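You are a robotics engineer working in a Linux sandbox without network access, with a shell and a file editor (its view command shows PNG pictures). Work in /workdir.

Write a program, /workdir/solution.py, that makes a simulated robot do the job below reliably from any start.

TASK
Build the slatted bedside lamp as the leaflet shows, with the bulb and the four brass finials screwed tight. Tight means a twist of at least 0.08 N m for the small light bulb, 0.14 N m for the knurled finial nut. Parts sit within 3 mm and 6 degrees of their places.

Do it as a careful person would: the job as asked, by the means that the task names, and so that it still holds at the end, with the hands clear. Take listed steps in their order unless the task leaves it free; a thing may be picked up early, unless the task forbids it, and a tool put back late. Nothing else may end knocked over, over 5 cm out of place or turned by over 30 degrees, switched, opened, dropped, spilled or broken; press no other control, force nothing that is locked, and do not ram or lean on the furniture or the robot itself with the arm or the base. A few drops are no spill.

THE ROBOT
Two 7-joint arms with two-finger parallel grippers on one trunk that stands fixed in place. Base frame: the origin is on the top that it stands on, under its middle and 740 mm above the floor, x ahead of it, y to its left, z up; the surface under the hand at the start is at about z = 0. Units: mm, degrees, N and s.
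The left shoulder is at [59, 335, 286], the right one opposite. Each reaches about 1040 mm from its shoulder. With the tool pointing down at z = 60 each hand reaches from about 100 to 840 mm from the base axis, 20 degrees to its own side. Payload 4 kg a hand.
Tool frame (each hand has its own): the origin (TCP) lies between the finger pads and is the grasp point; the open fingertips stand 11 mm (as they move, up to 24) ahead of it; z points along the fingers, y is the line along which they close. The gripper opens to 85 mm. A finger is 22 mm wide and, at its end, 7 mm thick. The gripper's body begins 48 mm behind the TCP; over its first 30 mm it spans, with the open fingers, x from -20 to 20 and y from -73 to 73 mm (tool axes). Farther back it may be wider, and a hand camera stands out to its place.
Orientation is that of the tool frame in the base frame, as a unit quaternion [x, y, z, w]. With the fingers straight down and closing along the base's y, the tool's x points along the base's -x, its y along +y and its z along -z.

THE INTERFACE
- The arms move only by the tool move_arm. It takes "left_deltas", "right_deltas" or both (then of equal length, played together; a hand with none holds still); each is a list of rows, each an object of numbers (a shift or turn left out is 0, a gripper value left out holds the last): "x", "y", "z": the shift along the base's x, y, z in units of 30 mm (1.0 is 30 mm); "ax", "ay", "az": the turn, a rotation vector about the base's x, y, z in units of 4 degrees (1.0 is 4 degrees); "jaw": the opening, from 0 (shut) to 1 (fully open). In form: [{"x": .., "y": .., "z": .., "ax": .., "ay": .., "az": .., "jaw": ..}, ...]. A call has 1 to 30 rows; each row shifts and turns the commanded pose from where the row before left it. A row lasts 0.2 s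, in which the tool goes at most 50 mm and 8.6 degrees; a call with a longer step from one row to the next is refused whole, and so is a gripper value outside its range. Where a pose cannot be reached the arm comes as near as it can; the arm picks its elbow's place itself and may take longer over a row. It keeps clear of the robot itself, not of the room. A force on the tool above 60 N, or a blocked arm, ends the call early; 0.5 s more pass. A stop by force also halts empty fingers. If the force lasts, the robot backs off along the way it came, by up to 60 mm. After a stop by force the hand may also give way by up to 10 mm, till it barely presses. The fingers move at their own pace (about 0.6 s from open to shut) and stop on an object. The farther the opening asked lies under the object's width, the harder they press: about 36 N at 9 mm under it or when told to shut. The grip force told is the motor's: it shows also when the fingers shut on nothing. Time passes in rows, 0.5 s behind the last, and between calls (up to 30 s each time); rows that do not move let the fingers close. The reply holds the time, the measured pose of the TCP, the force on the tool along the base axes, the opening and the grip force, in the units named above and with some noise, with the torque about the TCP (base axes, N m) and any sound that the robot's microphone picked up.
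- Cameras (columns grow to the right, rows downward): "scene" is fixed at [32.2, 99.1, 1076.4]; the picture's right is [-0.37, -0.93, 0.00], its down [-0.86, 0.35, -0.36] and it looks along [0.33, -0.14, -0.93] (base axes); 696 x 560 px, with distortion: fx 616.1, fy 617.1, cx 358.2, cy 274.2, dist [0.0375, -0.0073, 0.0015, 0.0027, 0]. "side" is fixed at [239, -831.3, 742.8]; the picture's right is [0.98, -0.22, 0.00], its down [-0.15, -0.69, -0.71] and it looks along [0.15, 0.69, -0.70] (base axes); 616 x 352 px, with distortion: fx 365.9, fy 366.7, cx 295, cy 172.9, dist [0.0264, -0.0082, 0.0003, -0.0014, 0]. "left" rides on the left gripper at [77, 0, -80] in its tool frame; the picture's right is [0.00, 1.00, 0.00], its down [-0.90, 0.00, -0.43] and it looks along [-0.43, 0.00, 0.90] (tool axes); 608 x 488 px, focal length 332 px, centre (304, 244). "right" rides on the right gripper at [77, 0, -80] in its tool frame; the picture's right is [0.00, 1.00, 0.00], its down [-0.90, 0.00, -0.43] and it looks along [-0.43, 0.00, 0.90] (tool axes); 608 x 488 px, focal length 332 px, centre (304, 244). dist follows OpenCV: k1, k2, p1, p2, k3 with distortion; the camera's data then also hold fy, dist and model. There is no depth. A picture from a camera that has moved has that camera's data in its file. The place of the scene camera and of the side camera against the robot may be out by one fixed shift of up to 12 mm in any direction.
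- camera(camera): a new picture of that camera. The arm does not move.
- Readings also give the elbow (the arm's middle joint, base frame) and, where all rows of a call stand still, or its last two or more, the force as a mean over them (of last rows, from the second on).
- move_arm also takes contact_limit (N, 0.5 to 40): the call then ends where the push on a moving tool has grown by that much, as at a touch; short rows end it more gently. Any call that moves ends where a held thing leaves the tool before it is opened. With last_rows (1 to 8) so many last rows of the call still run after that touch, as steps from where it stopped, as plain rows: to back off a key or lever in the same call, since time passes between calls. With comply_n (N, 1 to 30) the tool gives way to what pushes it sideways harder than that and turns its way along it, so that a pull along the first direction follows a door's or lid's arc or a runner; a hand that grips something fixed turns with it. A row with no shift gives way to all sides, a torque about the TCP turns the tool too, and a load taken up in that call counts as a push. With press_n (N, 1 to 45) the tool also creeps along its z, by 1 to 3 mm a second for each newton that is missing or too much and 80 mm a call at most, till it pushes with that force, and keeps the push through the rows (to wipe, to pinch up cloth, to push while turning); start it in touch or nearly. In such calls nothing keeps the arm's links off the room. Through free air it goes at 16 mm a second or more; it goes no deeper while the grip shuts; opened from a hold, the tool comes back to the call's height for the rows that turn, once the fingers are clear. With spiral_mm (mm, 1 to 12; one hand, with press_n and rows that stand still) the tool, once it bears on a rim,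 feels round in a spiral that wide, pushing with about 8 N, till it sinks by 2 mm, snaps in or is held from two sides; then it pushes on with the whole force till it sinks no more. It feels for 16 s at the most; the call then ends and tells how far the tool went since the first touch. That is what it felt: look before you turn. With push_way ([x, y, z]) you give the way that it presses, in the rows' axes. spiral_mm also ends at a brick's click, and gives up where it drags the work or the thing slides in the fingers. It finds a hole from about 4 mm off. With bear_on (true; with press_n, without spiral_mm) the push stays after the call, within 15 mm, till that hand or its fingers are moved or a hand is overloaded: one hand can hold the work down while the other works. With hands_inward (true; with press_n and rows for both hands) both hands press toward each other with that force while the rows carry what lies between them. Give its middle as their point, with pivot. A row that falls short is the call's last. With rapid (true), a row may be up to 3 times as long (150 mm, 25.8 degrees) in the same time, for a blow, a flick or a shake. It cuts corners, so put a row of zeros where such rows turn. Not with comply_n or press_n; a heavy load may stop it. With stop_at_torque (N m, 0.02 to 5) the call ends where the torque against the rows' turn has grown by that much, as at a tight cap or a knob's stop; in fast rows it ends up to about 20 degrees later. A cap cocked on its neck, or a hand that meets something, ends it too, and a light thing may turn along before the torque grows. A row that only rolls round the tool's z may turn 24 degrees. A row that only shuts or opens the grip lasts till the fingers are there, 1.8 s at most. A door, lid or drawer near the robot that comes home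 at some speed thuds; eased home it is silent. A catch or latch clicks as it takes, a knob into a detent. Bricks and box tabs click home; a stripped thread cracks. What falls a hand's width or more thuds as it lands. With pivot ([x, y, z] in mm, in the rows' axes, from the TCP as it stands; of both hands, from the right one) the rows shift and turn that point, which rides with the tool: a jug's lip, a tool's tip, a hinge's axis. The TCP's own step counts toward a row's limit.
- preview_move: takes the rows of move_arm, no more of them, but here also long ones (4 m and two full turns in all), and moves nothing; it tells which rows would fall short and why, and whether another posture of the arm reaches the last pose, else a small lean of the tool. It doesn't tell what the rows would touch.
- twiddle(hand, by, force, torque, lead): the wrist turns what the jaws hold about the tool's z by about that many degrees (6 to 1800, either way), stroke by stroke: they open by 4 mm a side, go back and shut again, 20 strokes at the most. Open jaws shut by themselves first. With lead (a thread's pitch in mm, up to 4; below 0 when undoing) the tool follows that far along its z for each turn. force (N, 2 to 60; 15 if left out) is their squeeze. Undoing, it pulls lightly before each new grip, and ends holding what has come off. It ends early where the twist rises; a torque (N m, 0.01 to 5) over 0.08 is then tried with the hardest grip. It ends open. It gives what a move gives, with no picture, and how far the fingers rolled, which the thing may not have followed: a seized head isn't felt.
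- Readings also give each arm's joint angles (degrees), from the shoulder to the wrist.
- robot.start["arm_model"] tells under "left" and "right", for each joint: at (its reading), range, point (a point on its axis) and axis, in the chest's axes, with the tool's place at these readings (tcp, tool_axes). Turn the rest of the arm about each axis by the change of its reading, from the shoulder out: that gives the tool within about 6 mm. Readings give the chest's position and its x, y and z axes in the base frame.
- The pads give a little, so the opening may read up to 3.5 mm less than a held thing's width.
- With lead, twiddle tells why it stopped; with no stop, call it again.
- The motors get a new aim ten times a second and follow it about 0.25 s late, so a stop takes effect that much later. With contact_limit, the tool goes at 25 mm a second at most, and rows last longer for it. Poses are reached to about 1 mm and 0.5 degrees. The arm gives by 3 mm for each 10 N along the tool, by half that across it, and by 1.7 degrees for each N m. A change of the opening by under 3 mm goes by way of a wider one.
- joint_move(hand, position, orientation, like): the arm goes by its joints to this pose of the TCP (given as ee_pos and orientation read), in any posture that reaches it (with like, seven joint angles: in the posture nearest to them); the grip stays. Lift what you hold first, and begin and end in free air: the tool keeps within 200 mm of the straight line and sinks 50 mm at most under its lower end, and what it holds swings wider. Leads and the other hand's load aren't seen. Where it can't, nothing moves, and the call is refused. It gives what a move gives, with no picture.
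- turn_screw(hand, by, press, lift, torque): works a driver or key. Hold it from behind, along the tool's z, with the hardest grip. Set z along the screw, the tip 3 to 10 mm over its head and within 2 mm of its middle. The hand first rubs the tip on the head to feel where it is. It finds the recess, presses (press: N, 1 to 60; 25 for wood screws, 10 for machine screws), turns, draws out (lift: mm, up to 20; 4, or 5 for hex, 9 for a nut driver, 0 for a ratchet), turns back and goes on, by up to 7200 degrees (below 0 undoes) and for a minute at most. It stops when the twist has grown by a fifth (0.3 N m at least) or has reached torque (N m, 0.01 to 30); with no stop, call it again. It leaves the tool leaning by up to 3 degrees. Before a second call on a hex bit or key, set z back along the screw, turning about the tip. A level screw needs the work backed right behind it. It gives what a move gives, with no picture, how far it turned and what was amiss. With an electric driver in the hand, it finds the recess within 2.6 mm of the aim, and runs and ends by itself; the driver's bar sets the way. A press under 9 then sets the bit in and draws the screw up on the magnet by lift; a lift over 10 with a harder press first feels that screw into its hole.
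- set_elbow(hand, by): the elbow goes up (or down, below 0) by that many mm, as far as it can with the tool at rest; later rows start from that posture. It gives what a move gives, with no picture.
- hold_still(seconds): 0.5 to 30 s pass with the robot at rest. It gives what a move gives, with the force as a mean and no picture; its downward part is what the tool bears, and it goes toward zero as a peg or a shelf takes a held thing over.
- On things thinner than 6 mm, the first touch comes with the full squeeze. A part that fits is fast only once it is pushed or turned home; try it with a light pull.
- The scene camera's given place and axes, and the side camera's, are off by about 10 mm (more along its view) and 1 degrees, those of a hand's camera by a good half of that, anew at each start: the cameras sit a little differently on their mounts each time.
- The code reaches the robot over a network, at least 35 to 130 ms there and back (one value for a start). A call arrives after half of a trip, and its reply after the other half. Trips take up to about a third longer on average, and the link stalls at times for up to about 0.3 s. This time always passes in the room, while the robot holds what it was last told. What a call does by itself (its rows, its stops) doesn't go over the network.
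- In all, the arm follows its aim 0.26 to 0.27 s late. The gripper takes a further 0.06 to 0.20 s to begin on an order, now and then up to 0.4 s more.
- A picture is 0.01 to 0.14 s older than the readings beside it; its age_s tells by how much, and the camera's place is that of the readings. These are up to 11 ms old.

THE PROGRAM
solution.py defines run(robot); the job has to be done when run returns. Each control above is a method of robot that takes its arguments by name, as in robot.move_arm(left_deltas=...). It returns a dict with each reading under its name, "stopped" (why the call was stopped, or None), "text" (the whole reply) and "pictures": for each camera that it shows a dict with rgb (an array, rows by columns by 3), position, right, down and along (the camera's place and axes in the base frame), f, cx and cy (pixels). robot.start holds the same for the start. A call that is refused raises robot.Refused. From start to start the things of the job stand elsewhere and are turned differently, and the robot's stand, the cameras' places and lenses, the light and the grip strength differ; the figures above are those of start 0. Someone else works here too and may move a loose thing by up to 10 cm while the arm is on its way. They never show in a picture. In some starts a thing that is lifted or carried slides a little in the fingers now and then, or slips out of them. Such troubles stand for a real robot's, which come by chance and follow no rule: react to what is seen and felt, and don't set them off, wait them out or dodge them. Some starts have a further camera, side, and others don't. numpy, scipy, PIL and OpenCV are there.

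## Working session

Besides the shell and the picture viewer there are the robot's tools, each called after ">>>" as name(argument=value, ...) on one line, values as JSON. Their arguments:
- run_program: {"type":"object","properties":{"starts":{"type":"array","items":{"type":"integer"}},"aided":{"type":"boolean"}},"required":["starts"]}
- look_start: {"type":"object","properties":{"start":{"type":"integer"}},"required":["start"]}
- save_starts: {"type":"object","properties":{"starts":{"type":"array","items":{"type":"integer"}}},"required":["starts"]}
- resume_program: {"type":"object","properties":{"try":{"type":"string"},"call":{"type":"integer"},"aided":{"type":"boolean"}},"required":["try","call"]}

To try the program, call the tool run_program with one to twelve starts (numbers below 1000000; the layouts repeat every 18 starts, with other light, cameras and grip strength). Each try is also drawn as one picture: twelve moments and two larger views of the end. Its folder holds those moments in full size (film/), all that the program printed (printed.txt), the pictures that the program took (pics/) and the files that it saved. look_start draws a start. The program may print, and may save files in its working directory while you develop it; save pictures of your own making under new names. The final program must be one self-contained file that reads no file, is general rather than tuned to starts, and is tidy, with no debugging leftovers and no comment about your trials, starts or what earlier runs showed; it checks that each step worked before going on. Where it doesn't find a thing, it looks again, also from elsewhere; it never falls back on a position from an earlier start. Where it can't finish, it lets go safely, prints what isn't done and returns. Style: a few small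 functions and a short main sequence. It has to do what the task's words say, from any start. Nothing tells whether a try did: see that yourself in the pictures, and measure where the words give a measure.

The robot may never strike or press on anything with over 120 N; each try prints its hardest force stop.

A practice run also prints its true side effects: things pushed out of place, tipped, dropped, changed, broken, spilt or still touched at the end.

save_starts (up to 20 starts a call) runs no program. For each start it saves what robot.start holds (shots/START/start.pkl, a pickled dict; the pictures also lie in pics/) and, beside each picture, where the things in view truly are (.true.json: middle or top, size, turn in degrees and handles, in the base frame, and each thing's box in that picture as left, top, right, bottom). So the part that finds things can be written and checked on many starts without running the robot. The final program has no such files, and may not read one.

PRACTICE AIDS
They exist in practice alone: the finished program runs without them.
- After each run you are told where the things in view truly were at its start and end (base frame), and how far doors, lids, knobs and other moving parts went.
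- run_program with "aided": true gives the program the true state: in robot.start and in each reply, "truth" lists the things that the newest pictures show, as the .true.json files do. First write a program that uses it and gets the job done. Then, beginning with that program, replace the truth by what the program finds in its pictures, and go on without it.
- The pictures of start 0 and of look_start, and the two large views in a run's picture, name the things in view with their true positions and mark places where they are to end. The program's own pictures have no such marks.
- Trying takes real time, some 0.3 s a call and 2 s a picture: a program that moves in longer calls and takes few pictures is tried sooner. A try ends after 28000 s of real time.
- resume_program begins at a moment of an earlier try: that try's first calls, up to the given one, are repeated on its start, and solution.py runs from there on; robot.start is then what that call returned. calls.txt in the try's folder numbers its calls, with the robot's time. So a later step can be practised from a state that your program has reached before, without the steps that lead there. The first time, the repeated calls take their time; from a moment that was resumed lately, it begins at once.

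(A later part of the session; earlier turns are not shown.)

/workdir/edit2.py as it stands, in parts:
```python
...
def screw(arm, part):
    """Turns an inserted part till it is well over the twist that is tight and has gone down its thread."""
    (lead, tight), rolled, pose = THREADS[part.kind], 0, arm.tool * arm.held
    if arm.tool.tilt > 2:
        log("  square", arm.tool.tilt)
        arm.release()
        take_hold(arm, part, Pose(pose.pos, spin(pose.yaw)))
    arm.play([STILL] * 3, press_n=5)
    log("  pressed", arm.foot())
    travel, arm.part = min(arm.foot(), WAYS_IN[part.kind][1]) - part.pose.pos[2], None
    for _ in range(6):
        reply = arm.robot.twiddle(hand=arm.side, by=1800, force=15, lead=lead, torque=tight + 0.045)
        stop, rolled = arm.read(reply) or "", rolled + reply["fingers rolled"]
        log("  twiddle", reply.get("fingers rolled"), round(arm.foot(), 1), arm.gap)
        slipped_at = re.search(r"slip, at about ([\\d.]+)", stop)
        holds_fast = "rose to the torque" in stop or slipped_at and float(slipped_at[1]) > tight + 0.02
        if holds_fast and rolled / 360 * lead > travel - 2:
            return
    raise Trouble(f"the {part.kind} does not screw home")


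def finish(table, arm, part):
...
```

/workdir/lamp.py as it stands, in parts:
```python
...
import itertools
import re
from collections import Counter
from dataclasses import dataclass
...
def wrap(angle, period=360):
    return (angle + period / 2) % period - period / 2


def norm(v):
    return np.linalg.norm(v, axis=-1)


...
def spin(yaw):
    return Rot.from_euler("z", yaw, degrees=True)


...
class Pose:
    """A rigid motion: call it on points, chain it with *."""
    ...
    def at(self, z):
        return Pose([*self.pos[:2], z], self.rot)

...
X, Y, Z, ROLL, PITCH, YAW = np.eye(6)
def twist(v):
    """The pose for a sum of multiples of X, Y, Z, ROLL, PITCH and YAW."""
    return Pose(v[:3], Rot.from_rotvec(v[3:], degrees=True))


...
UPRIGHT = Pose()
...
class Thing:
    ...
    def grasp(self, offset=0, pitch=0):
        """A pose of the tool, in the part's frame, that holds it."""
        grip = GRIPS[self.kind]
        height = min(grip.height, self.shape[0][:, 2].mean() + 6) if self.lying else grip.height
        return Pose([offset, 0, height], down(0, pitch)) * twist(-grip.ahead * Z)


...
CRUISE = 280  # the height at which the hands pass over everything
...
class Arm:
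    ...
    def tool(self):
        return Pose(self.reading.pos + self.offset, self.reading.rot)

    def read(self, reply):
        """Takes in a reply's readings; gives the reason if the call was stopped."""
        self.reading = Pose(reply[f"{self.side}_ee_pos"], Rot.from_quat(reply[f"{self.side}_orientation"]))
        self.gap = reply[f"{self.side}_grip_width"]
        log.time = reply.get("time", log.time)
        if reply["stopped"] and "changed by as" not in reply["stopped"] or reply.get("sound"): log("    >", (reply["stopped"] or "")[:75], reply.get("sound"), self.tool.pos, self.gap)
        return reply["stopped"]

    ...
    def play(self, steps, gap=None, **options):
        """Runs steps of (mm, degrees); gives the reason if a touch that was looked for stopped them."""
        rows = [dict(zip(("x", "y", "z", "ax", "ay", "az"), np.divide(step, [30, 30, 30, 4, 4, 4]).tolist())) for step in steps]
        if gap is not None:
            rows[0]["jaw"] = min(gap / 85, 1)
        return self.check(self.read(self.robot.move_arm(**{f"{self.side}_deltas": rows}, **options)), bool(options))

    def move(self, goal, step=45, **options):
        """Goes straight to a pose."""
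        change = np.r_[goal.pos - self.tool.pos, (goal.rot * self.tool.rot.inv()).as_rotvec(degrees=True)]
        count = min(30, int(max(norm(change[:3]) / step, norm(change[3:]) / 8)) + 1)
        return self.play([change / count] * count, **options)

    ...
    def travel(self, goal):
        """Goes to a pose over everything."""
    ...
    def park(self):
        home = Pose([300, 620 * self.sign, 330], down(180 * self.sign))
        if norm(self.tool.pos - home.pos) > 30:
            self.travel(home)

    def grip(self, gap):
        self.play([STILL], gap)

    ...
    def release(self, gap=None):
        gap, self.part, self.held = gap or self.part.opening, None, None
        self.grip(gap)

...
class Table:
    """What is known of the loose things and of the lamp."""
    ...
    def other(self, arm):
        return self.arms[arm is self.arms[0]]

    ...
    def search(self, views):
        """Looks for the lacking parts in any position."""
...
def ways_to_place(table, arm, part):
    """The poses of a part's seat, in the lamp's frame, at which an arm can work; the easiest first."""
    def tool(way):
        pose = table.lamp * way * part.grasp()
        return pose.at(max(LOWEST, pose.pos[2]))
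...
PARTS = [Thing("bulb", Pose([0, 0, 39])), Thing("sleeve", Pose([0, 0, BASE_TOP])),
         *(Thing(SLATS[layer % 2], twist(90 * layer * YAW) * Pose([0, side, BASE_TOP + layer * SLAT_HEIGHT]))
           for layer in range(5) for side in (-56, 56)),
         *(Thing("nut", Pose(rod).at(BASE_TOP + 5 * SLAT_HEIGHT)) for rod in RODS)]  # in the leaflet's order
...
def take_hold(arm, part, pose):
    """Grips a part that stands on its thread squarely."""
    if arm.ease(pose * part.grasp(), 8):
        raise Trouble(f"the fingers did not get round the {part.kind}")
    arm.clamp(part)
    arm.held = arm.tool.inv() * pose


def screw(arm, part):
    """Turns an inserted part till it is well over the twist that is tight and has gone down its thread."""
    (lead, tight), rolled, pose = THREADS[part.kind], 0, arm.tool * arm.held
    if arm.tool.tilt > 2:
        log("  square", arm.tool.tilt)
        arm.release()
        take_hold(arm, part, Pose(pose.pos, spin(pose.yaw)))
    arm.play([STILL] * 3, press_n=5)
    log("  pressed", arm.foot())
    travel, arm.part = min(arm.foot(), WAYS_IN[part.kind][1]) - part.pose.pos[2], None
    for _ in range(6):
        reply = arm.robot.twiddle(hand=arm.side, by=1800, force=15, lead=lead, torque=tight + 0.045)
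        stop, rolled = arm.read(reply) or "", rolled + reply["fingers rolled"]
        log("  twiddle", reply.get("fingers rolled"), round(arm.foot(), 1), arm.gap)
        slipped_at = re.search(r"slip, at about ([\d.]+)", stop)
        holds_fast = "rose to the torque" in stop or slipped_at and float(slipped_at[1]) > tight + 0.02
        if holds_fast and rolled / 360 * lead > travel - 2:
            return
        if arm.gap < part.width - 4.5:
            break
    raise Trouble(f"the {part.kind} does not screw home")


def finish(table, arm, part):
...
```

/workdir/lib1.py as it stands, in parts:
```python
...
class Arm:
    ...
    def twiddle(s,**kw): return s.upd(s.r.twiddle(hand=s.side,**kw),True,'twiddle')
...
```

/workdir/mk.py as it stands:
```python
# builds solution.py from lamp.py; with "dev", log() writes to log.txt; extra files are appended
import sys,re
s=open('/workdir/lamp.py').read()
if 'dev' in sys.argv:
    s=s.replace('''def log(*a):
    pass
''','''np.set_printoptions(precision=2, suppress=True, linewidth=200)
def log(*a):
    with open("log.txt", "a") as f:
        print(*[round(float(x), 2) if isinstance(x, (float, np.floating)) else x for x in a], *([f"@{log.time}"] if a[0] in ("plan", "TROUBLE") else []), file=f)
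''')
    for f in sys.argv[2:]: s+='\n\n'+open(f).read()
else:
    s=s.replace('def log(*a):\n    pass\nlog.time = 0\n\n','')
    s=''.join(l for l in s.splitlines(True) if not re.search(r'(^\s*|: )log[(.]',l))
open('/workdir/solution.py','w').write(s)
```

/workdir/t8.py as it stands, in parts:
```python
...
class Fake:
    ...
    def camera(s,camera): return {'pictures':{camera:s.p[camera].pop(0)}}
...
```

```bash
cd /workdir; grep -E "^step|^   yaw" runs/037_start304/log.txt; sed -n 1,22p runs/037_start304/log.txt | cut -c1-200
```

```text
step 1.5 21.4 torque [-0.02 -0.02  0.    0.02  0.06  0.07  0.06  0.07  0.08  0.1   0.08  0.09  0.11  0.1 ]
   yaw [  0.    -1.13  -2.87  -4.62  -5.9   -7.33  -8.77 -10.31 -11.64 -13.08 -14.77 -16.16 -17.66 -19.09]
step -1.5 21.0 torque [ 0.08  0.01  0.    0.01 -0.02 -0.03 -0.05 -0.06 -0.05 -0.05 -0.04 -0.05 -0.05 -0.06 -0.04 -0.02 -0.03 -0.01  0.   -0.02]
   yaw [ 0.    1.18  2.67  4.42  5.86  7.09  8.68 10.22 11.76 13.29 14.94 16.32 17.86 19.24 20.62 22.22 23.82 25.3  26.75 28.2 ]
step -0.5 21.5 torque [ 0.04  0.05  0.02  0.02  0.04  0.02  0.   -0.01  0.01  0.01 -0.02 -0.06 -0.04 -0.03 -0.03 -0.03]
   yaw [0.15 0.15 0.77 1.38 1.9  2.51 3.13 3.6  4.11 4.11 4.83 5.34 5.81 6.28 6.79 7.51]
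step 1.5 21.7 torque [-0.01  0.06  0.07  0.07  0.07  0.08  0.06  0.09  0.09  0.09  0.08  0.07  0.08  0.14  0.12  0.14  0.1   0.07  0.12  0.05]
   yaw [  0.    -1.56  -2.94  -4.43  -5.98  -7.51  -9.   -10.39 -11.93 -13.46 -14.85 -16.54 -17.98 -19.36 -20.95 -22.34 -23.78 -25.27 -26.86 -28.42]
step 3 21.0 torque [-0.01  0.06  0.07  0.06  0.03  0.01 -0.    0.   -0.04 -0.01  0.02  0.08  0.09  0.08]
   yaw [  0.    -2.68  -5.73  -8.74 -12.07 -14.58 -17.99 -20.92 -23.73 -26.5  -29.74 -32.62 -35.72 -38.82]
time: 1916.8
left_ee_pos: [381.0, -114.3, 168.0]
left_orientation: [0.914, -0.407, 0.0, -0.004]
left_ft_force: [-0.6, 3.9, 1.0]
left_wrist_torque: [0.04, 0.0, 0.05]
left_grip_width: 21.2
left_finger_force: 27.0
left_joint angles: [53.1, 39.2, -2.0, 76.2, 1.8, 64.8, -7.5]
left_elbow: [225.9, 124.0, 613.1]
right_ee_pos: [299.9, -620.1, 330.1]
right_orientation: [1.0, -0.003, 0.0, -0.002]
right_ft_force: [-0.2, -0.1, -1.1]
right_wrist_torque: [-0.02, -0.02, 0.0]
right_grip_width: 44.5
right_finger_force: 0.0
right_joint angles: [-46.9, 9.3, 4.5, 92.0, -0.9, 78.9, 51.3]
right_elbow: [102.7, -383.4, 702.2]
left joints allow a turn about the tool's z of: [220.0, -210.0]
chest position: [-0.1, 0.1, 285.7]
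chest axes: [[1.0, 0.0, 0.0], [0.0, 1.0, 0.0], [0.0, 0.0, 1.0]]
step 1.5 21.4 torque [-0.02 -0.02  0.    0.02  0.06  0.07  0.06  0.07  0.08  0.1   0.08  0.09  0.11  0.1 ]
   yaw [  0.    -1.13  -2.87  -4.62  -5.9   -7.33  -8.77 -10.31 -11.64 -13.08 -14.77 -16.16 -17.66 -19.09]
```

```bash
cd /workdir && cat > probe_torque.py <<'EOF'
def true_yaw(arm):
    r = arm.robot.camera(camera=arm.side)
    near = [t for t in r.get("truth", []) if "finial" in t["name"] and norm(np.array(t["centre"][:2]) - arm.tool.pos[:2]) < 20]
    return near[0] if near else None

def brief(t):
    return t and {k: v for k, v in t.items() if k in ("centre", "yaw", "turn")}

def turn(arm, step, n):
    z = arm.tool.rot.apply([0, 0, 1]); y0 = arm.tool.yaw
    for i in range(n):
        row = dict(zip(("ax", "ay", "az"), (z * step / 4).tolist()))
        r = arm.robot.move_arm(**{f"{arm.side}_deltas": [row]}); t = [r[f"{arm.side}_wrist_torque"][2]]
        for k in range(2):
            r = arm.robot.move_arm(**{f"{arm.side}_deltas": [{}]}); t.append(r[f"{arm.side}_wrist_torque"][2])
        arm.read(r)
        log("  wrist", wrap(arm.tool.yaw - y0), np.array(t), r[f"{arm.side}_finger_force"], brief(true_yaw(arm)))

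def twid(arm, torque, by=360):
    r = arm.robot.twiddle(hand=arm.side, by=by, force=15, lead=1 if by > 0 else -1, torque=torque); arm.read(r)
    log("twiddle", torque, r["fingers rolled"], r["stopped"], r.get("sound"), brief(true_yaw(arm)))

def run(robot):
    table = Table(robot)
    table.lamp = Pose([378.68, -193.44, 0], spin(43.33))
    table.fixed = [Thing("leaflet", Pose([800, 0, 0])), Thing("robot", UPRIGHT)]
    table.built = PARTS[:]
    for k, part in enumerate([PARTS[-3], PARTS[-4], PARTS[-1]]):
        arm = max(table.arms, key=lambda arm: len(ways_to_place(table, arm, part)))
        table.other(arm).park()
        goal = table.lamp * ways_to_place(table, arm, part)[0]
        arm.grip(part.opening)
        arm.travel(goal * part.grasp() * twist(-60 * Z))
        log("nut", true_yaw(arm))
        take_hold(arm, part, goal)
        log("held", brief(true_yaw(arm)))
        if k == 0:
            arm.grip(0)
            turn(arm, 8, 9)
            arm.part = None
            twid(arm, 0.185)
        else:
            arm.part = None
            for torque in ((0.185, 0.185, 0.25, 0.35, 0.5, 0.8, 1.5) if k == 1 else (0.3, 0.3)):
                twid(arm, torque)
            if k == 2:
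                arm.grip(0); turn(arm, 8, 3); turn(arm, -8, 5)
        arm.release(35)
        arm.move(arm.tool.at(CRUISE))
EOF
python mk.py dev probe_torque.py
```

```text
(no output)
```

>>> resume_program(try="034_start304", call=749, aided=true)

```text
start 304: the program ran to its end; ended at 2263 s after 127 calls; force stops 0; side effects: none; picture: runs/038_start304/film.png
truly, at the start (base frame, mm): lamp base middle [379.0, -194.0, 75.0], turned 43.0 degrees; frosted sleeve middle [244.0, -558.0, 52.0], turned -151.0 degrees; walnut slat middle [253.0, 276.0, 11.0], turned 178.0 degrees; walnut slat middle [146.0, 133.0, 11.0], turned 147.0 degrees; maple slat middle [482.0, -537.0, 11.0], turned 2.0 degrees; maple slat middle [295.0, -422.0, 11.0], turned -16.0 degrees; walnut slat middle [424.0, 137.0, 11.0], turned 89.0 degrees; walnut slat middle [305.0, 103.0, 11.0], turned -24.0 degrees; maple slat middle [330.0, -345.0, 11.0], turned 3.0 degrees; maple slat middle [576.0, -263.0, 11.0], turned 106.0 degrees; walnut slat middle [364.0, 24.0, 11.0], turned 6.0 degrees; walnut slat middle [285.0, -45.0, 11.0], turned -178.0 degrees; small light bulb middle [537.0, -450.0, 39.0], turned 18.0 degrees; knurled finial nut middle [472.0, 126.0, 11.0], turned -10.0 degrees; knurled finial nut middle [341.0, 344.0, 11.0], turned 119.0 degrees; knurled finial nut middle [455.0, -36.0, 11.0], turned 162.0 degrees
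truly, at the end (base frame, mm): lamp base middle [379.0, -193.0, 75.0], turned 43.0 degrees; frosted sleeve middle [380.0, -192.0, 82.0], turned -58.0 degrees; walnut slat middle [341.0, -151.0, 129.0], turned -137.0 degrees; walnut slat middle [417.0, -234.0, 129.0], turned 43.0 degrees; maple slat middle [421.0, -154.0, 107.0], turned -47.0 degrees; maple slat middle [339.0, -231.0, 107.0], turned -47.0 degrees; walnut slat middle [418.0, -234.0, 85.0], turned 43.0 degrees; walnut slat middle [342.0, -152.0, 85.0], turned -137.0 degrees; maple slat middle [421.0, -155.0, 63.0], turned -47.0 degrees; maple slat middle [339.0, -231.0, 63.0], turned 133.0 degrees; walnut slat middle [342.0, -152.0, 41.0], turned -137.0 degrees; walnut slat middle [417.0, -233.0, 41.0], turned -137.0 degrees; small light bulb middle [379.0, -193.0, 78.0], turned 75.0 degrees; knurled finial nut middle [300.0, -190.0, 151.0], turned -73.0 degrees; knurled finial nut middle [459.0, -196.0, 151.0], turned -21.0 degrees; knurled finial nut middle [382.0, -114.0, 151.0], turned 130.0 degrees
```

```bash
cd /workdir; cut -c1-330 runs/038_start304/log.txt | grep -v "^    >"
```

```text
nut {'name': 'knurled finial nut', 'centre': [300.0, -192.0, 151.0], 'size': [22.0, 22.0, 22.0], 'yaw': -62.0, 'tilt': 0, 'foot_top_z': [140.0, 161.0]}
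held {'centre': [300.0, -192.0, 151.0], 'yaw': -62.0}
  wrist -8.1 [0.25 0.09 0.17] 26.5 {'centre': [300.0, -192.0, 151.0], 'yaw': -69.0}
  wrist -15.85 [0.18 0.15 0.01] 26.9 {'centre': [300.0, -192.0, 151.0], 'yaw': -70.0}
  wrist -23.7 [0.13 0.06 0.07] 26.8 {'centre': [300.0, -192.0, 151.0], 'yaw': -70.0}
  wrist -31.89 [ 0.09 -0.03 -0.12] 26.1 {'centre': [300.0, -192.0, 151.0], 'yaw': -70.0}
  wrist -40.09 [ 0.08 -0.01 -0.09] 27.1 {'centre': [300.0, -192.0, 151.0], 'yaw': -70.0}
  wrist -48.11 [0.17 0.11 0.06] 26.4 {'centre': [300.0, -192.0, 151.0], 'yaw': -71.0}
  wrist -55.83 [0.23 0.12 0.1 ] 26.5 {'centre': [300.0, -192.0, 151.0], 'yaw': -71.0}
  wrist -64.01 [0.14 0.11 0.07] 26.6 {'centre': [300.0, -192.0, 151.0], 'yaw': -71.0}
  wrist -71.9 [0.11 0.06 0.02] 26.9 {'centre': [300.0, -192.0, 151.0], 'yaw': -71.0}
twiddle 0.18 21.0 the twist at the wrist rose to the torque asked for None {'centre': [300.0, -192.0, 151.0], 'yaw': -72.0}
nut {'name': 'knurled finial nut', 'centre': [381.0, -115.0, 151.0], 'size': [22.0, 22.0, 22.0], 'yaw': 147.0, 'tilt': 0, 'foot_top_z': [140.0, 161.0]}
held {'centre': [381.0, -115.0, 151.0], 'yaw': 147.0}
twiddle 0.18 1.0 the twist at the wrist rose to the torque asked for None {'centre': [381.0, -115.0, 151.0], 'yaw': 144.0}
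twiddle 0.18 1.0 the twist at the wrist rose to the torque asked for None {'centre': [381.0, -115.0, 151.0], 'yaw': 141.0}
twiddle 0.25 226.0 the twist at the wrist rose to the torque asked for None {'centre': [381.0, -115.0, 151.0], 'yaw': 136.0}
twiddle 0.35 137.0 the twist at the wrist rose to the torque asked for None {'centre': [382.0, -114.0, 151.0], 'yaw': 134.0}
twiddle 0.5 360.0 None None {'centre': [381.0, -114.0, 151.0], 'yaw': 132.0}
twiddle 0.8 360.0 None None {'centre': [382.0, -114.0, 151.0], 'yaw': 131.0}
twiddle 1.5 360.0 None None {'centre': [382.0, -114.0, 151.0], 'yaw': 130.0}
nut {'name': 'knurled finial nut', 'centre': [458.0, -196.0, 151.0], 'size': [22.0, 22.0, 22.0], 'yaw': -11.0, 'tilt': 0, 'foot_top_z': [140.0, 161.0]}
held {'centre': [458.0, -196.0, 151.0], 'yaw': -11.0}
twiddle 0.3 47.0 the twist at the wrist rose to the torque asked for None {'centre': [458.0, -196.0, 151.0], 'yaw': -19.0}
twiddle 0.3 293.0 the twist at the wrist rose to the torque asked for None {'centre': [459.0, -196.0, 151.0], 'yaw': -22.0}
  wrist -7.93 [0.26 0.25 0.09] 26.8 {'centre': [459.0, -196.0, 151.0], 'yaw': -22.0}
  wrist -15.82 [0.15 0.13 0.1 ] 26.8 {'centre': [459.0, -196.0, 151.0], 'yaw': -22.0}
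  wrist -23.92 [ 0.01  0.01 -0.07] 26.6 {'centre': [459.0, -196.0, 151.0], 'yaw': -23.0}
  wrist 7.53 [-0.09 -0.08  0.04] 26.5 {'centre': [459.0, -196.0, 151.0], 'yaw': -22.0}
  wrist 15.52 [-0.04 -0.03  0.05] 26.9 {'centre': [459.0, -196.0, 151.0], 'yaw': -22.0}
  wrist 23.69 [-0.04 -0.01 -0.04] 27.4 {'centre': [459.0, -196.0, 151.0], 'yaw': -22.0}
  wrist 31.83 [-0.23 -0.17 -0.11] 26.5 {'centre': [459.0, -196.0, 151.0], 'yaw': -22.0}
  wrist 39.4 [-0.23 -0.11  0.04] 27.0 {'centre': [459.0, -196.0, 151.0], 'yaw': -21.0}
```

```bash
cd /workdir && cat > probe_torque.py <<'EOF'
def true_yaw(arm, name):
    r = arm.robot.camera(camera=arm.side)
    near = [t for t in r.get("truth", []) if name in t["name"] and norm(np.array(t["centre"][:2]) - arm.tool.pos[:2]) < 20]
    base = [(t["centre"][:2], t["yaw"]) for t in r.get("truth", []) if "base" in t["name"]]
    return (near[0]["yaw"], near[0]["centre"][2]) if near else None, base

def roll(arm, name, step, n, **options):
    z = arm.tool.rot.apply([0, 0, 1]); y0 = arm.tool.yaw
    row = dict(zip(("ax", "ay", "az"), (z * step / 4).tolist()))
    r = arm.robot.move_arm(**{f"{arm.side}_deltas": [row] * n}, **options); arm.read(r)
    log("  wrist", step, n, wrap(arm.tool.yaw - y0), r[f"{arm.side}_wrist_torque"][2], r[f"{arm.side}_finger_force"], (r["stopped"] or "")[:40], *true_yaw(arm, name))

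def twid(arm, name, torque, lead, by=180, force=15):
    r = arm.robot.twiddle(hand=arm.side, by=by, force=force, lead=lead, torque=torque); arm.read(r)
    log("twiddle", str(torque), force, r["fingers rolled"], r["stopped"], r.get("sound"), *true_yaw(arm, name))

def run(robot):
    table = Table(robot)
    if robot.start["time"] < 400:
        arm = min(table.arms, key=lambda a: a.tool.pos[2])
        log("bulb", *true_yaw(arm, "bulb"))
        arm.grip(37); roll(arm, "bulb", -8, 8); arm.grip(60); roll(arm, "bulb", 8, 8)
        for torque in (0.02, 0.04, 0.06, 0.08, 0.1, 0.125, 0.125, 0.16, 0.2, 0.25, 0.3, 0.4, 0.6, 1):
            twid(arm, "bulb", torque, 2.8, force=4 if torque < 0.03 else 15)
        return
    table.lamp = Pose([378.68, -193.44, 0], spin(43.33))
    table.fixed = [Thing("leaflet", Pose([800, 0, 0])), Thing("robot", UPRIGHT)]
    table.built = PARTS[:]
    for k, part in enumerate([PARTS[-4], PARTS[-3]]):
        arm = max(table.arms, key=lambda arm: len(ways_to_place(table, arm, part)))
        table.other(arm).park()
        goal = table.lamp * ways_to_place(table, arm, part)[0]
        arm.grip(part.opening)
        arm.travel(goal * part.grasp() * twist(-60 * Z))
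        take_hold(arm, part, goal)
        log("held", *true_yaw(arm, "finial"))
        arm.part = None
        arm.grip(0); roll(arm, "finial", -8, 10)
        if k == 0:
            arm.grip(35); roll(arm, "finial", 8, 10)
            for torque in (0.02, 0.04, 0.06, 0.08, 0.11, 0.14, 0.185, 0.25, 0.3, 0.35):
                twid(arm, "finial", torque, 1, force=3 if torque < 0.03 else 15)
        else:
            roll(arm, "finial", 8, 4)
            for i in range(14): roll(arm, "finial", 5, 1)
        arm.release(35)
        arm.move(arm.tool.at(CRUISE))
EOF
python mk.py dev probe_torque.py
```

```text
(no output)
```

>>> resume_program(try="034_start304", call=749, aided=true)

```text
start 304: the program ran to its end; ended at 2096 s after 81 calls; force stops 0; side effects: none; picture: runs/039_start304/film.png
truly, at the start (base frame, mm): lamp base middle [379.0, -194.0, 75.0], turned 43.0 degrees; frosted sleeve middle [244.0, -558.0, 52.0], turned -151.0 degrees; walnut slat middle [253.0, 276.0, 11.0], turned 178.0 degrees; walnut slat middle [146.0, 133.0, 11.0], turned 147.0 degrees; maple slat middle [482.0, -537.0, 11.0], turned 2.0 degrees; maple slat middle [295.0, -422.0, 11.0], turned -16.0 degrees; walnut slat middle [424.0, 137.0, 11.0], turned 89.0 degrees; walnut slat middle [305.0, 103.0, 11.0], turned -24.0 degrees; maple slat middle [330.0, -345.0, 11.0], turned 3.0 degrees; maple slat middle [576.0, -263.0, 11.0], turned 106.0 degrees; walnut slat middle [364.0, 24.0, 11.0], turned 6.0 degrees; walnut slat middle [285.0, -45.0, 11.0], turned -178.0 degrees; small light bulb middle [537.0, -450.0, 39.0], turned 18.0 degrees; knurled finial nut middle [472.0, 126.0, 11.0], turned -10.0 degrees; knurled finial nut middle [341.0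, 344.0, 11.0], turned 119.0 degrees; knurled finial nut middle [455.0, -36.0, 11.0], turned 162.0 degrees
truly, at the end (base frame, mm): lamp base middle [379.0, -194.0, 75.0], turned 43.0 degrees; frosted sleeve middle [379.0, -193.0, 82.0], turned -58.0 degrees; walnut slat middle [341.0, -152.0, 129.0], turned -137.0 degrees; walnut slat middle [417.0, -234.0, 129.0], turned 43.0 degrees; maple slat middle [420.0, -155.0, 107.0], turned -47.0 degrees; maple slat middle [339.0, -232.0, 107.0], turned -47.0 degrees; walnut slat middle [418.0, -234.0, 85.0], turned 43.0 degrees; walnut slat middle [341.0, -153.0, 85.0], turned -137.0 degrees; maple slat middle [420.0, -155.0, 63.0], turned -47.0 degrees; maple slat middle [339.0, -232.0, 63.0], turned 133.0 degrees; walnut slat middle [341.0, -153.0, 41.0], turned -137.0 degrees; walnut slat middle [417.0, -234.0, 41.0], turned -137.0 degrees; small light bulb middle [379.0, -194.0, 78.0], turned 76.0 degrees; knurled finial nut middle [300.0, -191.0, 151.0], turned -71.0 degrees; knurled finial nut middle [381.0, -114.0, 151.0], turned 135.0 degrees; knurled finial nut middle [377.0, -273.0, 151.0], turned -96.0 degrees
```

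>>> resume_program(try="034_start304", call=77, aided=true)

```text
start 304: the program ran to its end; ended at 423 s after 35 calls; force stops 0; side effects: none; picture: runs/040_start304/film.png
truly, at the start (base frame, mm): lamp base middle [379.0, -194.0, 75.0], turned 43.0 degrees; frosted sleeve middle [244.0, -558.0, 52.0], turned -151.0 degrees; walnut slat middle [253.0, 276.0, 11.0], turned 178.0 degrees; walnut slat middle [146.0, 133.0, 11.0], turned 147.0 degrees; maple slat middle [482.0, -537.0, 11.0], turned 2.0 degrees; maple slat middle [295.0, -422.0, 11.0], turned -16.0 degrees; walnut slat middle [424.0, 137.0, 11.0], turned 89.0 degrees; walnut slat middle [305.0, 103.0, 11.0], turned -24.0 degrees; maple slat middle [330.0, -345.0, 11.0], turned 3.0 degrees; maple slat middle [576.0, -263.0, 11.0], turned 106.0 degrees; walnut slat middle [364.0, 24.0, 11.0], turned 6.0 degrees; walnut slat middle [285.0, -45.0, 11.0], turned -178.0 degrees; small light bulb middle [537.0, -450.0, 39.0], turned 18.0 degrees; knurled finial nut middle [472.0, 126.0, 11.0], turned -10.0 degrees; knurled finial nut middle [341.0, 344.0, 11.0], turned 119.0 degrees; knurled finial nut middle [455.0, -36.0, 11.0], turned 162.0 degrees
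truly, at the end (base frame, mm): lamp base middle [380.0, -191.0, 75.0], turned -100.0 degrees; frosted sleeve middle [244.0, -558.0, 52.0], turned -151.0 degrees; walnut slat middle [253.0, 276.0, 11.0], turned 178.0 degrees; walnut slat middle [146.0, 133.0, 11.0], turned 147.0 degrees; maple slat middle [482.0, -537.0, 11.0], turned 2.0 degrees; maple slat middle [295.0, -422.0, 11.0], turned -16.0 degrees; walnut slat middle [424.0, 137.0, 11.0], turned 89.0 degrees; walnut slat middle [305.0, 103.0, 11.0], turned -24.0 degrees; maple slat middle [330.0, -345.0, 11.0], turned 3.0 degrees; maple slat middle [576.0, -263.0, 11.0], turned 106.0 degrees; walnut slat middle [364.0, 24.0, 11.0], turned 6.0 degrees; walnut slat middle [285.0, -45.0, 11.0], turned -178.0 degrees; small light bulb middle [380.0, -191.0, 78.0], turned -72.0 degrees; knurled finial nut middle [472.0, 126.0, 11.0], turned -10.0 degrees; knurled finial nut middle [341.0, 344.0, 11.0], turned 119.0 degrees; knurled finial nut middle [455.0, -36.0, 11.0], turned 162.0 degrees
```

```bash
cd /workdir; for d in runs/039_start304 runs/040_start304; do cut -c1-230 $d/log.txt | grep -v "^    >" | sed 's/the twist at the wrist //'; done
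```

```text
held (148.0, 151.0) [([379.0, -194.0], 43.0)]
  wrist -8 10 80.28 -0.01 27.0  (-132.0, 151.0) [([379.0, -194.0], 43.0)]
  wrist 8 10 -79.91 0.02 0.1  (-132.0, 151.0) [([379.0, -194.0], 43.0)]
twiddle 0.02 3 41.0 rose to the torque asked for None (-176.0, 151.0) [([379.0, -194.0], 43.0)]
twiddle 0.04 15 2.0 rose to the torque asked for None (178.0, 151.0) [([379.0, -194.0], 43.0)]
twiddle 0.06 15 2.0 rose to the torque asked for None (171.0, 151.0) [([379.0, -194.0], 43.0)]
twiddle 0.08 15 2.0 rose to the torque asked for None (164.0, 151.0) [([379.0, -194.0], 43.0)]
twiddle 0.11 15 16.0 rose to the torque asked for None (158.0, 151.0) [([379.0, -194.0], 43.0)]
twiddle 0.14 15 8.0 rose to the torque asked for None (144.0, 151.0) [([379.0, -194.0], 43.0)]
twiddle 0.185 15 1.0 rose to the torque asked for None (141.0, 151.0) [([379.0, -194.0], 43.0)]
twiddle 0.25 15 1.0 rose to the torque asked for None (139.0, 151.0) [([379.0, -194.0], 43.0)]
twiddle 0.3 15 140.0 rose to the torque asked for None (136.0, 151.0) [([379.0, -194.0], 43.0)]
twiddle 0.35 15 180.0 None None (135.0, 151.0) [([379.0, -194.0], 43.0)]
held (-62.0, 151.0) [([379.0, -194.0], 43.0)]
  wrist -8 10 80.13 -0.01 26.6  (14.0, 151.0) [([379.0, -194.0], 43.0)]
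  wrist 8 4 -32.2 0.0 27.1  (-18.0, 151.0) [([379.0, -194.0], 43.0)]
  wrist 5 1 -4.81 -0.02 27.3  (-23.0, 151.0) [([379.0, -194.0], 43.0)]
  wrist 5 1 -5.05 -0.01 26.8  (-28.0, 151.0) [([379.0, -194.0], 43.0)]
  wrist 5 1 -4.72 0.02 26.9  (-33.0, 151.0) [([379.0, -194.0], 43.0)]
  wrist 5 1 -5.09 0.01 26.9  (-38.0, 151.0) [([379.0, -194.0], 43.0)]
  wrist 5 1 -5.01 0.06 26.7  (-43.0, 151.0) [([379.0, -194.0], 43.0)]
  wrist 5 1 -4.95 0.05 26.6  (-47.0, 151.0) [([379.0, -194.0], 43.0)]
  wrist 5 1 -4.98 0.09 26.4  (-52.0, 151.0) [([379.0, -194.0], 43.0)]
  wrist 5 1 -4.82 0.05 26.8  (-57.0, 151.0) [([379.0, -194.0], 43.0)]
  wrist 5 1 -5.0 0.17 26.5  (-61.0, 151.0) [([379.0, -194.0], 43.0)]
  wrist 5 1 -4.83 0.12 26.0  (-65.0, 151.0) [([379.0, -194.0], 43.0)]
  wrist 5 1 -5.07 0.22 26.8  (-68.0, 151.0) [([379.0, -194.0], 43.0)]
  wrist 5 1 -5.08 0.28 26.8  (-71.0, 151.0) [([379.0, -194.0], 43.0)]
  wrist 5 1 -5.03 0.19 26.9  (-71.0, 151.0) [([379.0, -194.0], 43.0)]
  wrist 5 1 -5.05 0.11 26.9  (-71.0, 151.0) [([379.0, -194.0], 43.0)]
bulb (75.0, 78.0) [([379.0, -194.0], 43.0)]
  wrist -8 8 64.34 0.02 20.9  (140.0, 78.0) [([379.0, -194.0], 43.0)]
  wrist 8 8 -64.07 0.02 0.0  (140.0, 78.0) [([379.0, -194.0], 43.0)]
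twiddle 0.02 4 23.0 rose to the torque asked for None (117.0, 78.0) [([379.0, -194.0], 43.0)]
twiddle 0.04 15 21.0 rose to the torque asked for None (92.0, 78.0) [([379.0, -194.0], 43.0)]
twiddle 0.06 15 2.0 rose to the torque asked for None (88.0, 78.0) [([379.0, -194.0], 43.0)]
twiddle 0.08 15 1.0 rose to the torque asked for None (84.0, 78.0) [([379.0, -194.0], 43.0)]
twiddle 0.1 15 2.0 rose to the torque asked for None (79.0, 78.0) [([379.0, -194.0], 43.0)]
twiddle 0.125 15 2.0 rose to the torque asked for None (75.0, 78.0) [([379.0, -194.0], 43.0)]
twiddle 0.125 15 2.0 rose to the torque asked for None (72.0, 78.0) [([378.0, -194.0], 41.0)]
twiddle 0.16 15 1.0 rose to the torque asked for None (66.0, 78.0) [([378.0, -194.0], 36.0)]
twiddle 0.2 15 2.0 rose to the torque asked for None (60.0, 78.0) [([377.0, -193.0], 31.0)]
twiddle 0.25 15 1.0 rose to the torque asked for None (55.0, 78.0) [([377.0, -193.0], 27.0)]
twiddle 0.3 15 2.0 rose to the torque asked for None (52.0, 78.0) [([376.0, -192.0], 22.0)]
twiddle 0.4 15 2.0 rose to the torque asked for None (53.0, 78.0) [([376.0, -192.0], 21.0)]
twiddle 0.6 15 16.0 rose to the torque asked for None (42.0, 78.0) [([375.0, -191.0], 10.0)]
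twiddle 1 15 180.0 None None (-72.0, 78.0) [([380.0, -191.0], -100.0)]
```

```bash
cd /workdir && python - <<'EOF'
s=open('probe_torque.py').read()
s=s[:s.index('def run(robot):')]+'''def run(robot):
    table = Table(robot)
    arm = min(table.arms, key=lambda a: a.tool.pos[2])
    log("bulb", *true_yaw(arm, "bulb"), arm.tool.pos)
    arm.grip(0); roll(arm, "bulb", -8, 5); roll(arm, "bulb", 8, 1)
    for i in range(16): roll(arm, "bulb", 4, 1, press_n=10)
    log(arm.tool.pos, arm.gap)
    for i in range(4): roll(arm, "bulb", 4, 1)
    for i in range(6): roll(arm, "bulb", 4, 1, press_n=22)
    log(arm.tool.pos, arm.gap)
'''
open('probe_torque.py','w').write(s)
EOF
python mk.py dev probe_torque.py
```

```text
(no output)
```

>>> resume_program(try="034_start304", call=77, aided=true)

```text
start 304: the program crashed; ended at 246 s after 38 calls; force stops 0; side effects: lamp bulb is still touched; picture: runs/041_start304/film.png
truly, at the start (base frame, mm): lamp base middle [379.0, -194.0, 75.0], turned 43.0 degrees; frosted sleeve middle [244.0, -558.0, 52.0], turned -151.0 degrees; walnut slat middle [253.0, 276.0, 11.0], turned 178.0 degrees; walnut slat middle [146.0, 133.0, 11.0], turned 147.0 degrees; maple slat middle [482.0, -537.0, 11.0], turned 2.0 degrees; maple slat middle [295.0, -422.0, 11.0], turned -16.0 degrees; walnut slat middle [424.0, 137.0, 11.0], turned 89.0 degrees; walnut slat middle [305.0, 103.0, 11.0], turned -24.0 degrees; maple slat middle [330.0, -345.0, 11.0], turned 3.0 degrees; maple slat middle [576.0, -263.0, 11.0], turned 106.0 degrees; walnut slat middle [364.0, 24.0, 11.0], turned 6.0 degrees; walnut slat middle [285.0, -45.0, 11.0], turned -178.0 degrees; small light bulb middle [537.0, -450.0, 39.0], turned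 18.0 degrees; knurled finial nut middle [472.0, 126.0, 11.0], turned -10.0 degrees; knurled finial nut middle [341.0, 344.0, 11.0], turned 119.0 degrees; knurled finial nut middle [455.0, -36.0, 11.0], turned 162.0 degrees
truly, at the end (base frame, mm): lamp base middle [379.0, -194.0, 75.0], turned 43.0 degrees; frosted sleeve middle [244.0, -558.0, 52.0], turned -151.0 degrees; walnut slat middle [253.0, 276.0, 11.0], turned 178.0 degrees; walnut slat middle [146.0, 133.0, 11.0], turned 147.0 degrees; maple slat middle [482.0, -537.0, 11.0], turned 2.0 degrees; maple slat middle [295.0, -422.0, 11.0], turned -16.0 degrees; walnut slat middle [424.0, 137.0, 11.0], turned 89.0 degrees; walnut slat middle [305.0, 103.0, 11.0], turned -24.0 degrees; maple slat middle [330.0, -345.0, 11.0], turned 3.0 degrees; maple slat middle [576.0, -263.0, 11.0], turned 106.0 degrees; walnut slat middle [364.0, 24.0, 11.0], turned 6.0 degrees; walnut slat middle [285.0, -45.0, 11.0], turned -178.0 degrees; small light bulb middle [379.0, -194.0, 78.0], turned 71.0 degrees; knurled finial nut middle [472.0, 126.0, 11.0], turned -10.0 degrees; knurled finial nut middle [341.0, 344.0, 11.0], turned 119.0 degrees; knurled finial nut middle [455.0, -36.0, 11.0], turned 162.0 degrees
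Traceback (most recent call last):
  File "solution.py", line 1304, in run
    log(arm.tool.pos, arm.gap)
    ~~~^^^^^^^^^^^^^^^^^^^^^^^
  File "solution.py", line 22, in log
    print(*[round(float(x), 2) if isinstance(x, (float, np.floating)) else x for x in a], *([f"@{log.time}"] if a[0] in ("plan", "TROUBLE") else []), file=f)
                                                                                                                ^^^^^^^^^^^^^^^^^^^^^^^^^^^
ValueError: The truth value of an array with more than one element is ambiguous. Use a.any() or a.all()
```

```bash
cd /workdir; ls -d runs/04*; cut -c1-200 $(ls -d runs/04* | tail -1)/log.txt
```

```text
runs/040_start304
runs/041_start304
    > the twist at the wrist rose to the torque asked for None [299.9 620.4 329.9] 85.4
    > the twist at the wrist rose to the torque asked for None [ 379.2 -194.6   93.2] 64.8
bulb (75.0, 78.0) [([379.0, -194.0], 43.0)] [ 379.2 -194.6   93.2]
  wrist -8 5 40.33 0.03 26.6  (116.0, 78.0) [([379.0, -194.0], 43.0)]
  wrist 8 1 -7.83 0.06 26.9  (108.0, 78.0) [([379.0, -194.0], 43.0)]
  wrist 4 1 -4.17 0.01 27.1  (104.0, 78.0) [([379.0, -194.0], 43.0)]
  wrist 4 1 -3.85 0.02 26.7  (100.0, 78.0) [([379.0, -194.0], 43.0)]
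  wrist 4 1 -4.15 0.05 26.2  (96.0, 78.0) [([379.0, -194.0], 43.0)]
  wrist 4 1 -4.1 0.08 26.6  (92.0, 78.0) [([379.0, -194.0], 43.0)]
  wrist 4 1 -3.95 0.07 27.0  (88.0, 78.0) [([379.0, -194.0], 43.0)]
  wrist 4 1 -3.6 0.09 26.6  (84.0, 78.0) [([379.0, -194.0], 43.0)]
  wrist 4 1 -4.23 0.15 26.7  (80.0, 78.0) [([379.0, -194.0], 43.0)]
  wrist 4 1 -3.94 0.12 26.9  (76.0, 78.0) [([379.0, -194.0], 43.0)]
  wrist 4 1 -3.94 0.15 27.1  (72.0, 78.0) [([379.0, -194.0], 43.0)]
  wrist 4 1 -3.1 0.61 26.9  (71.0, 78.0) [([379.0, -194.0], 43.0)]
  wrist 4 1 -3.9 0.52 26.7  (71.0, 78.0) [([379.0, -194.0], 43.0)]
  wrist 4 1 -4.22 0.45 26.2  (71.0, 78.0) [([379.0, -194.0], 43.0)]
  wrist 4 1 -4.3 0.33 24.8  (71.0, 78.0) [([379.0, -194.0], 43.0)]
  wrist 4 1 -3.65 0.53 23.8  (71.0, 78.0) [([379.0, -194.0], 43.0)]
  wrist 4 1 -3.82 0.73 24.4  (71.0, 78.0) [([379.0, -194.0], 43.0)]
  wrist 4 1 -3.9 0.73 26.0  (71.0, 78.0) [([379.0, -194.0], 43.0)]
```

```bash
cd /workdir && cat runs/03[2-4]*/log.txt | grep "^    >" | sed -E 's/\[.*//; s/[0-9.]+/N/g' | sort | uniq -c | sort -rn | head -12; python - <<'EOF'
s=open('lamp.py').read()
def rep(a,b,n=1):
    global s
    assert s.count(a)==n,(s.count(a),a)
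    s=s.replace(a,b)
rep('''        self.gap = reply[f"{self.side}_grip_width"]
''','''        self.gap, self.torque = reply[f"{self.side}_grip_width"], reply[f"{self.side}_wrist_torque"][2]
''')
rep('''def screw(arm, part):
    """Turns an inserted part till it is well over the twist that is tight and has gone down its thread."""
''','''def tighten(arm, tight):
    """Turns a part on with the hardest grip; tells whether the wrist feels more than the twist that is tight."""
    arm.grip(0)
    felt = before = 0
    for _ in range(12):
        arm.play([-4 * YAW], press_n=5)
        felt, before = max(felt, (before + arm.torque) / 2), arm.torque
        log("    turn", arm.torque)
        if felt > tight + 0.06:
            break
    return felt > tight


def screw(arm, part):
    """Turns an inserted part till it has gone down its thread and is tight."""
''')
rep('''        stop, rolled = arm.read(reply) or "", rolled + reply["fingers rolled"]
''','''        stop, rolled = arm.read(reply), rolled + reply["fingers rolled"]
''')
rep('''        slipped_at = re.search(r"slip, at about ([\\d.]+)", stop)
        holds_fast = "rose to the torque" in stop or slipped_at and float(slipped_at[1]) > tight + 0.02
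        if holds_fast and rolled / 360 * lead > travel - 2:
            return
        if arm.gap < part.width - 4.5:
            break
''','''        if arm.gap < part.width - 4.5:
            break
        if stop and rolled / 360 * lead > travel - 2 and tighten(arm, tight):
            return
''')
rep('import re\n','')
open('lamp.py','w').write(s)
m=open('mk.py').read()
m=m.replace('if a[0] in ("plan", "TROUBLE")','if str(a[0]) in ("plan", "TROUBLE")')
open('mk.py','w').write(m)
EOF
python mk.py && awk 'length>120{print FILENAME":"FNR": "length": "$0}' solution.py; wc -l solution.py; grep -n "log" solution.py; python -m pyflakes solution.py 2>&1 | head
```

```text
     53     > the twist at the wrist rose to the torque asked for None 
     11     > stopped in row N (right hand): it sank and bears again, or is held from two None 
      9     > stopped in row N (left hand): it sank and bears again, or is held from two  None 
      1     > stopped in row N (right hand): the held thing left the tool; the commanded None 
      1     > stopped in row N (right hand): the held thing left the tool; the commanded  None 
      1     > stopped in row N (left hand): the held thing left the tool; the commanded p None 
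solution.py:266: 127:         if area > max(5, 0.55 * w * h) and max(w, h) < min(size, 2.5 * min(w, h)) and min(x, y) > 1 and view.shows(middles[i]):
solution.py:438: 123:               view, thing.pose) for view in views for thing, score in detect(view) if thing.kind == "base" and score > 0.6]
solution.py:498: 125:         spots = (Thing("nut", Pose(guess.middle + shift).at(0)) for shift in np.mgrid[-9:10:3, -9:10:3, :1].T.reshape(-1, 3))
solution.py:587: 128:         rows = [dict(zip(("x", "y", "z", "ax", "ay", "az"), np.divide(step, [30, 30, 30, 4, 4, 4]).tolist())) for step in steps]
solution.py:724: 121:             thing.doubtful = bool(known) and thing.kind in GRIPS and not any(k.quality and not k.doubtful for k in twins)
solution.py:741: 122:             near = (t for t in self.things if t.kind == new.kind and norm((t.middle - new.middle)[:2]) < max(20, t.width))
solution.py:855: 122:             failures = sum(a is arm and norm(t([50, 0, -200]) - tool([50, 0, -200])) < 30 for a, t in table.failed_grasps)
solution.py:856: 136:             awkward = max(abs(pitch), tool.tilt) + abs(offset) / 3 + abs(arm.joints(tool)[6]) / 50 + norm(tool.pos - arm.shoulder) / 100
solution.py:970: 127:             return all(any(grasps(table, Thing(part.kind, spot * twist(yaw * YAW) * part.posture), room)) for yaw in (-10, 10))
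solution.py:1068: 121: WAYS_IN = {"bulb": (56, 47), "sleeve": (36, 30), "nut": (ROD_TOP, 146)}  # the foot's height at the rim and once it is in
1254 solution.py
247:    r, g, b = np.moveaxis(np.log(rgb + 8), 2, 0)
262:    dark = 1 - grey / (5 + cv2.morphologyEx(grey, cv2.MORPH_CLOSE, disc))
281:            top, *sides = (np.log(sample(view.rgb, view.project(line + k * aside))[0].clip(0) + 10) for k in (0, 1, -1))
370:    mask = cv2.morphologyEx(np.uint8(mask), cv2.MORPH_OPEN, np.ones((3, 3)))
python3.13: No module named pyflakes
```

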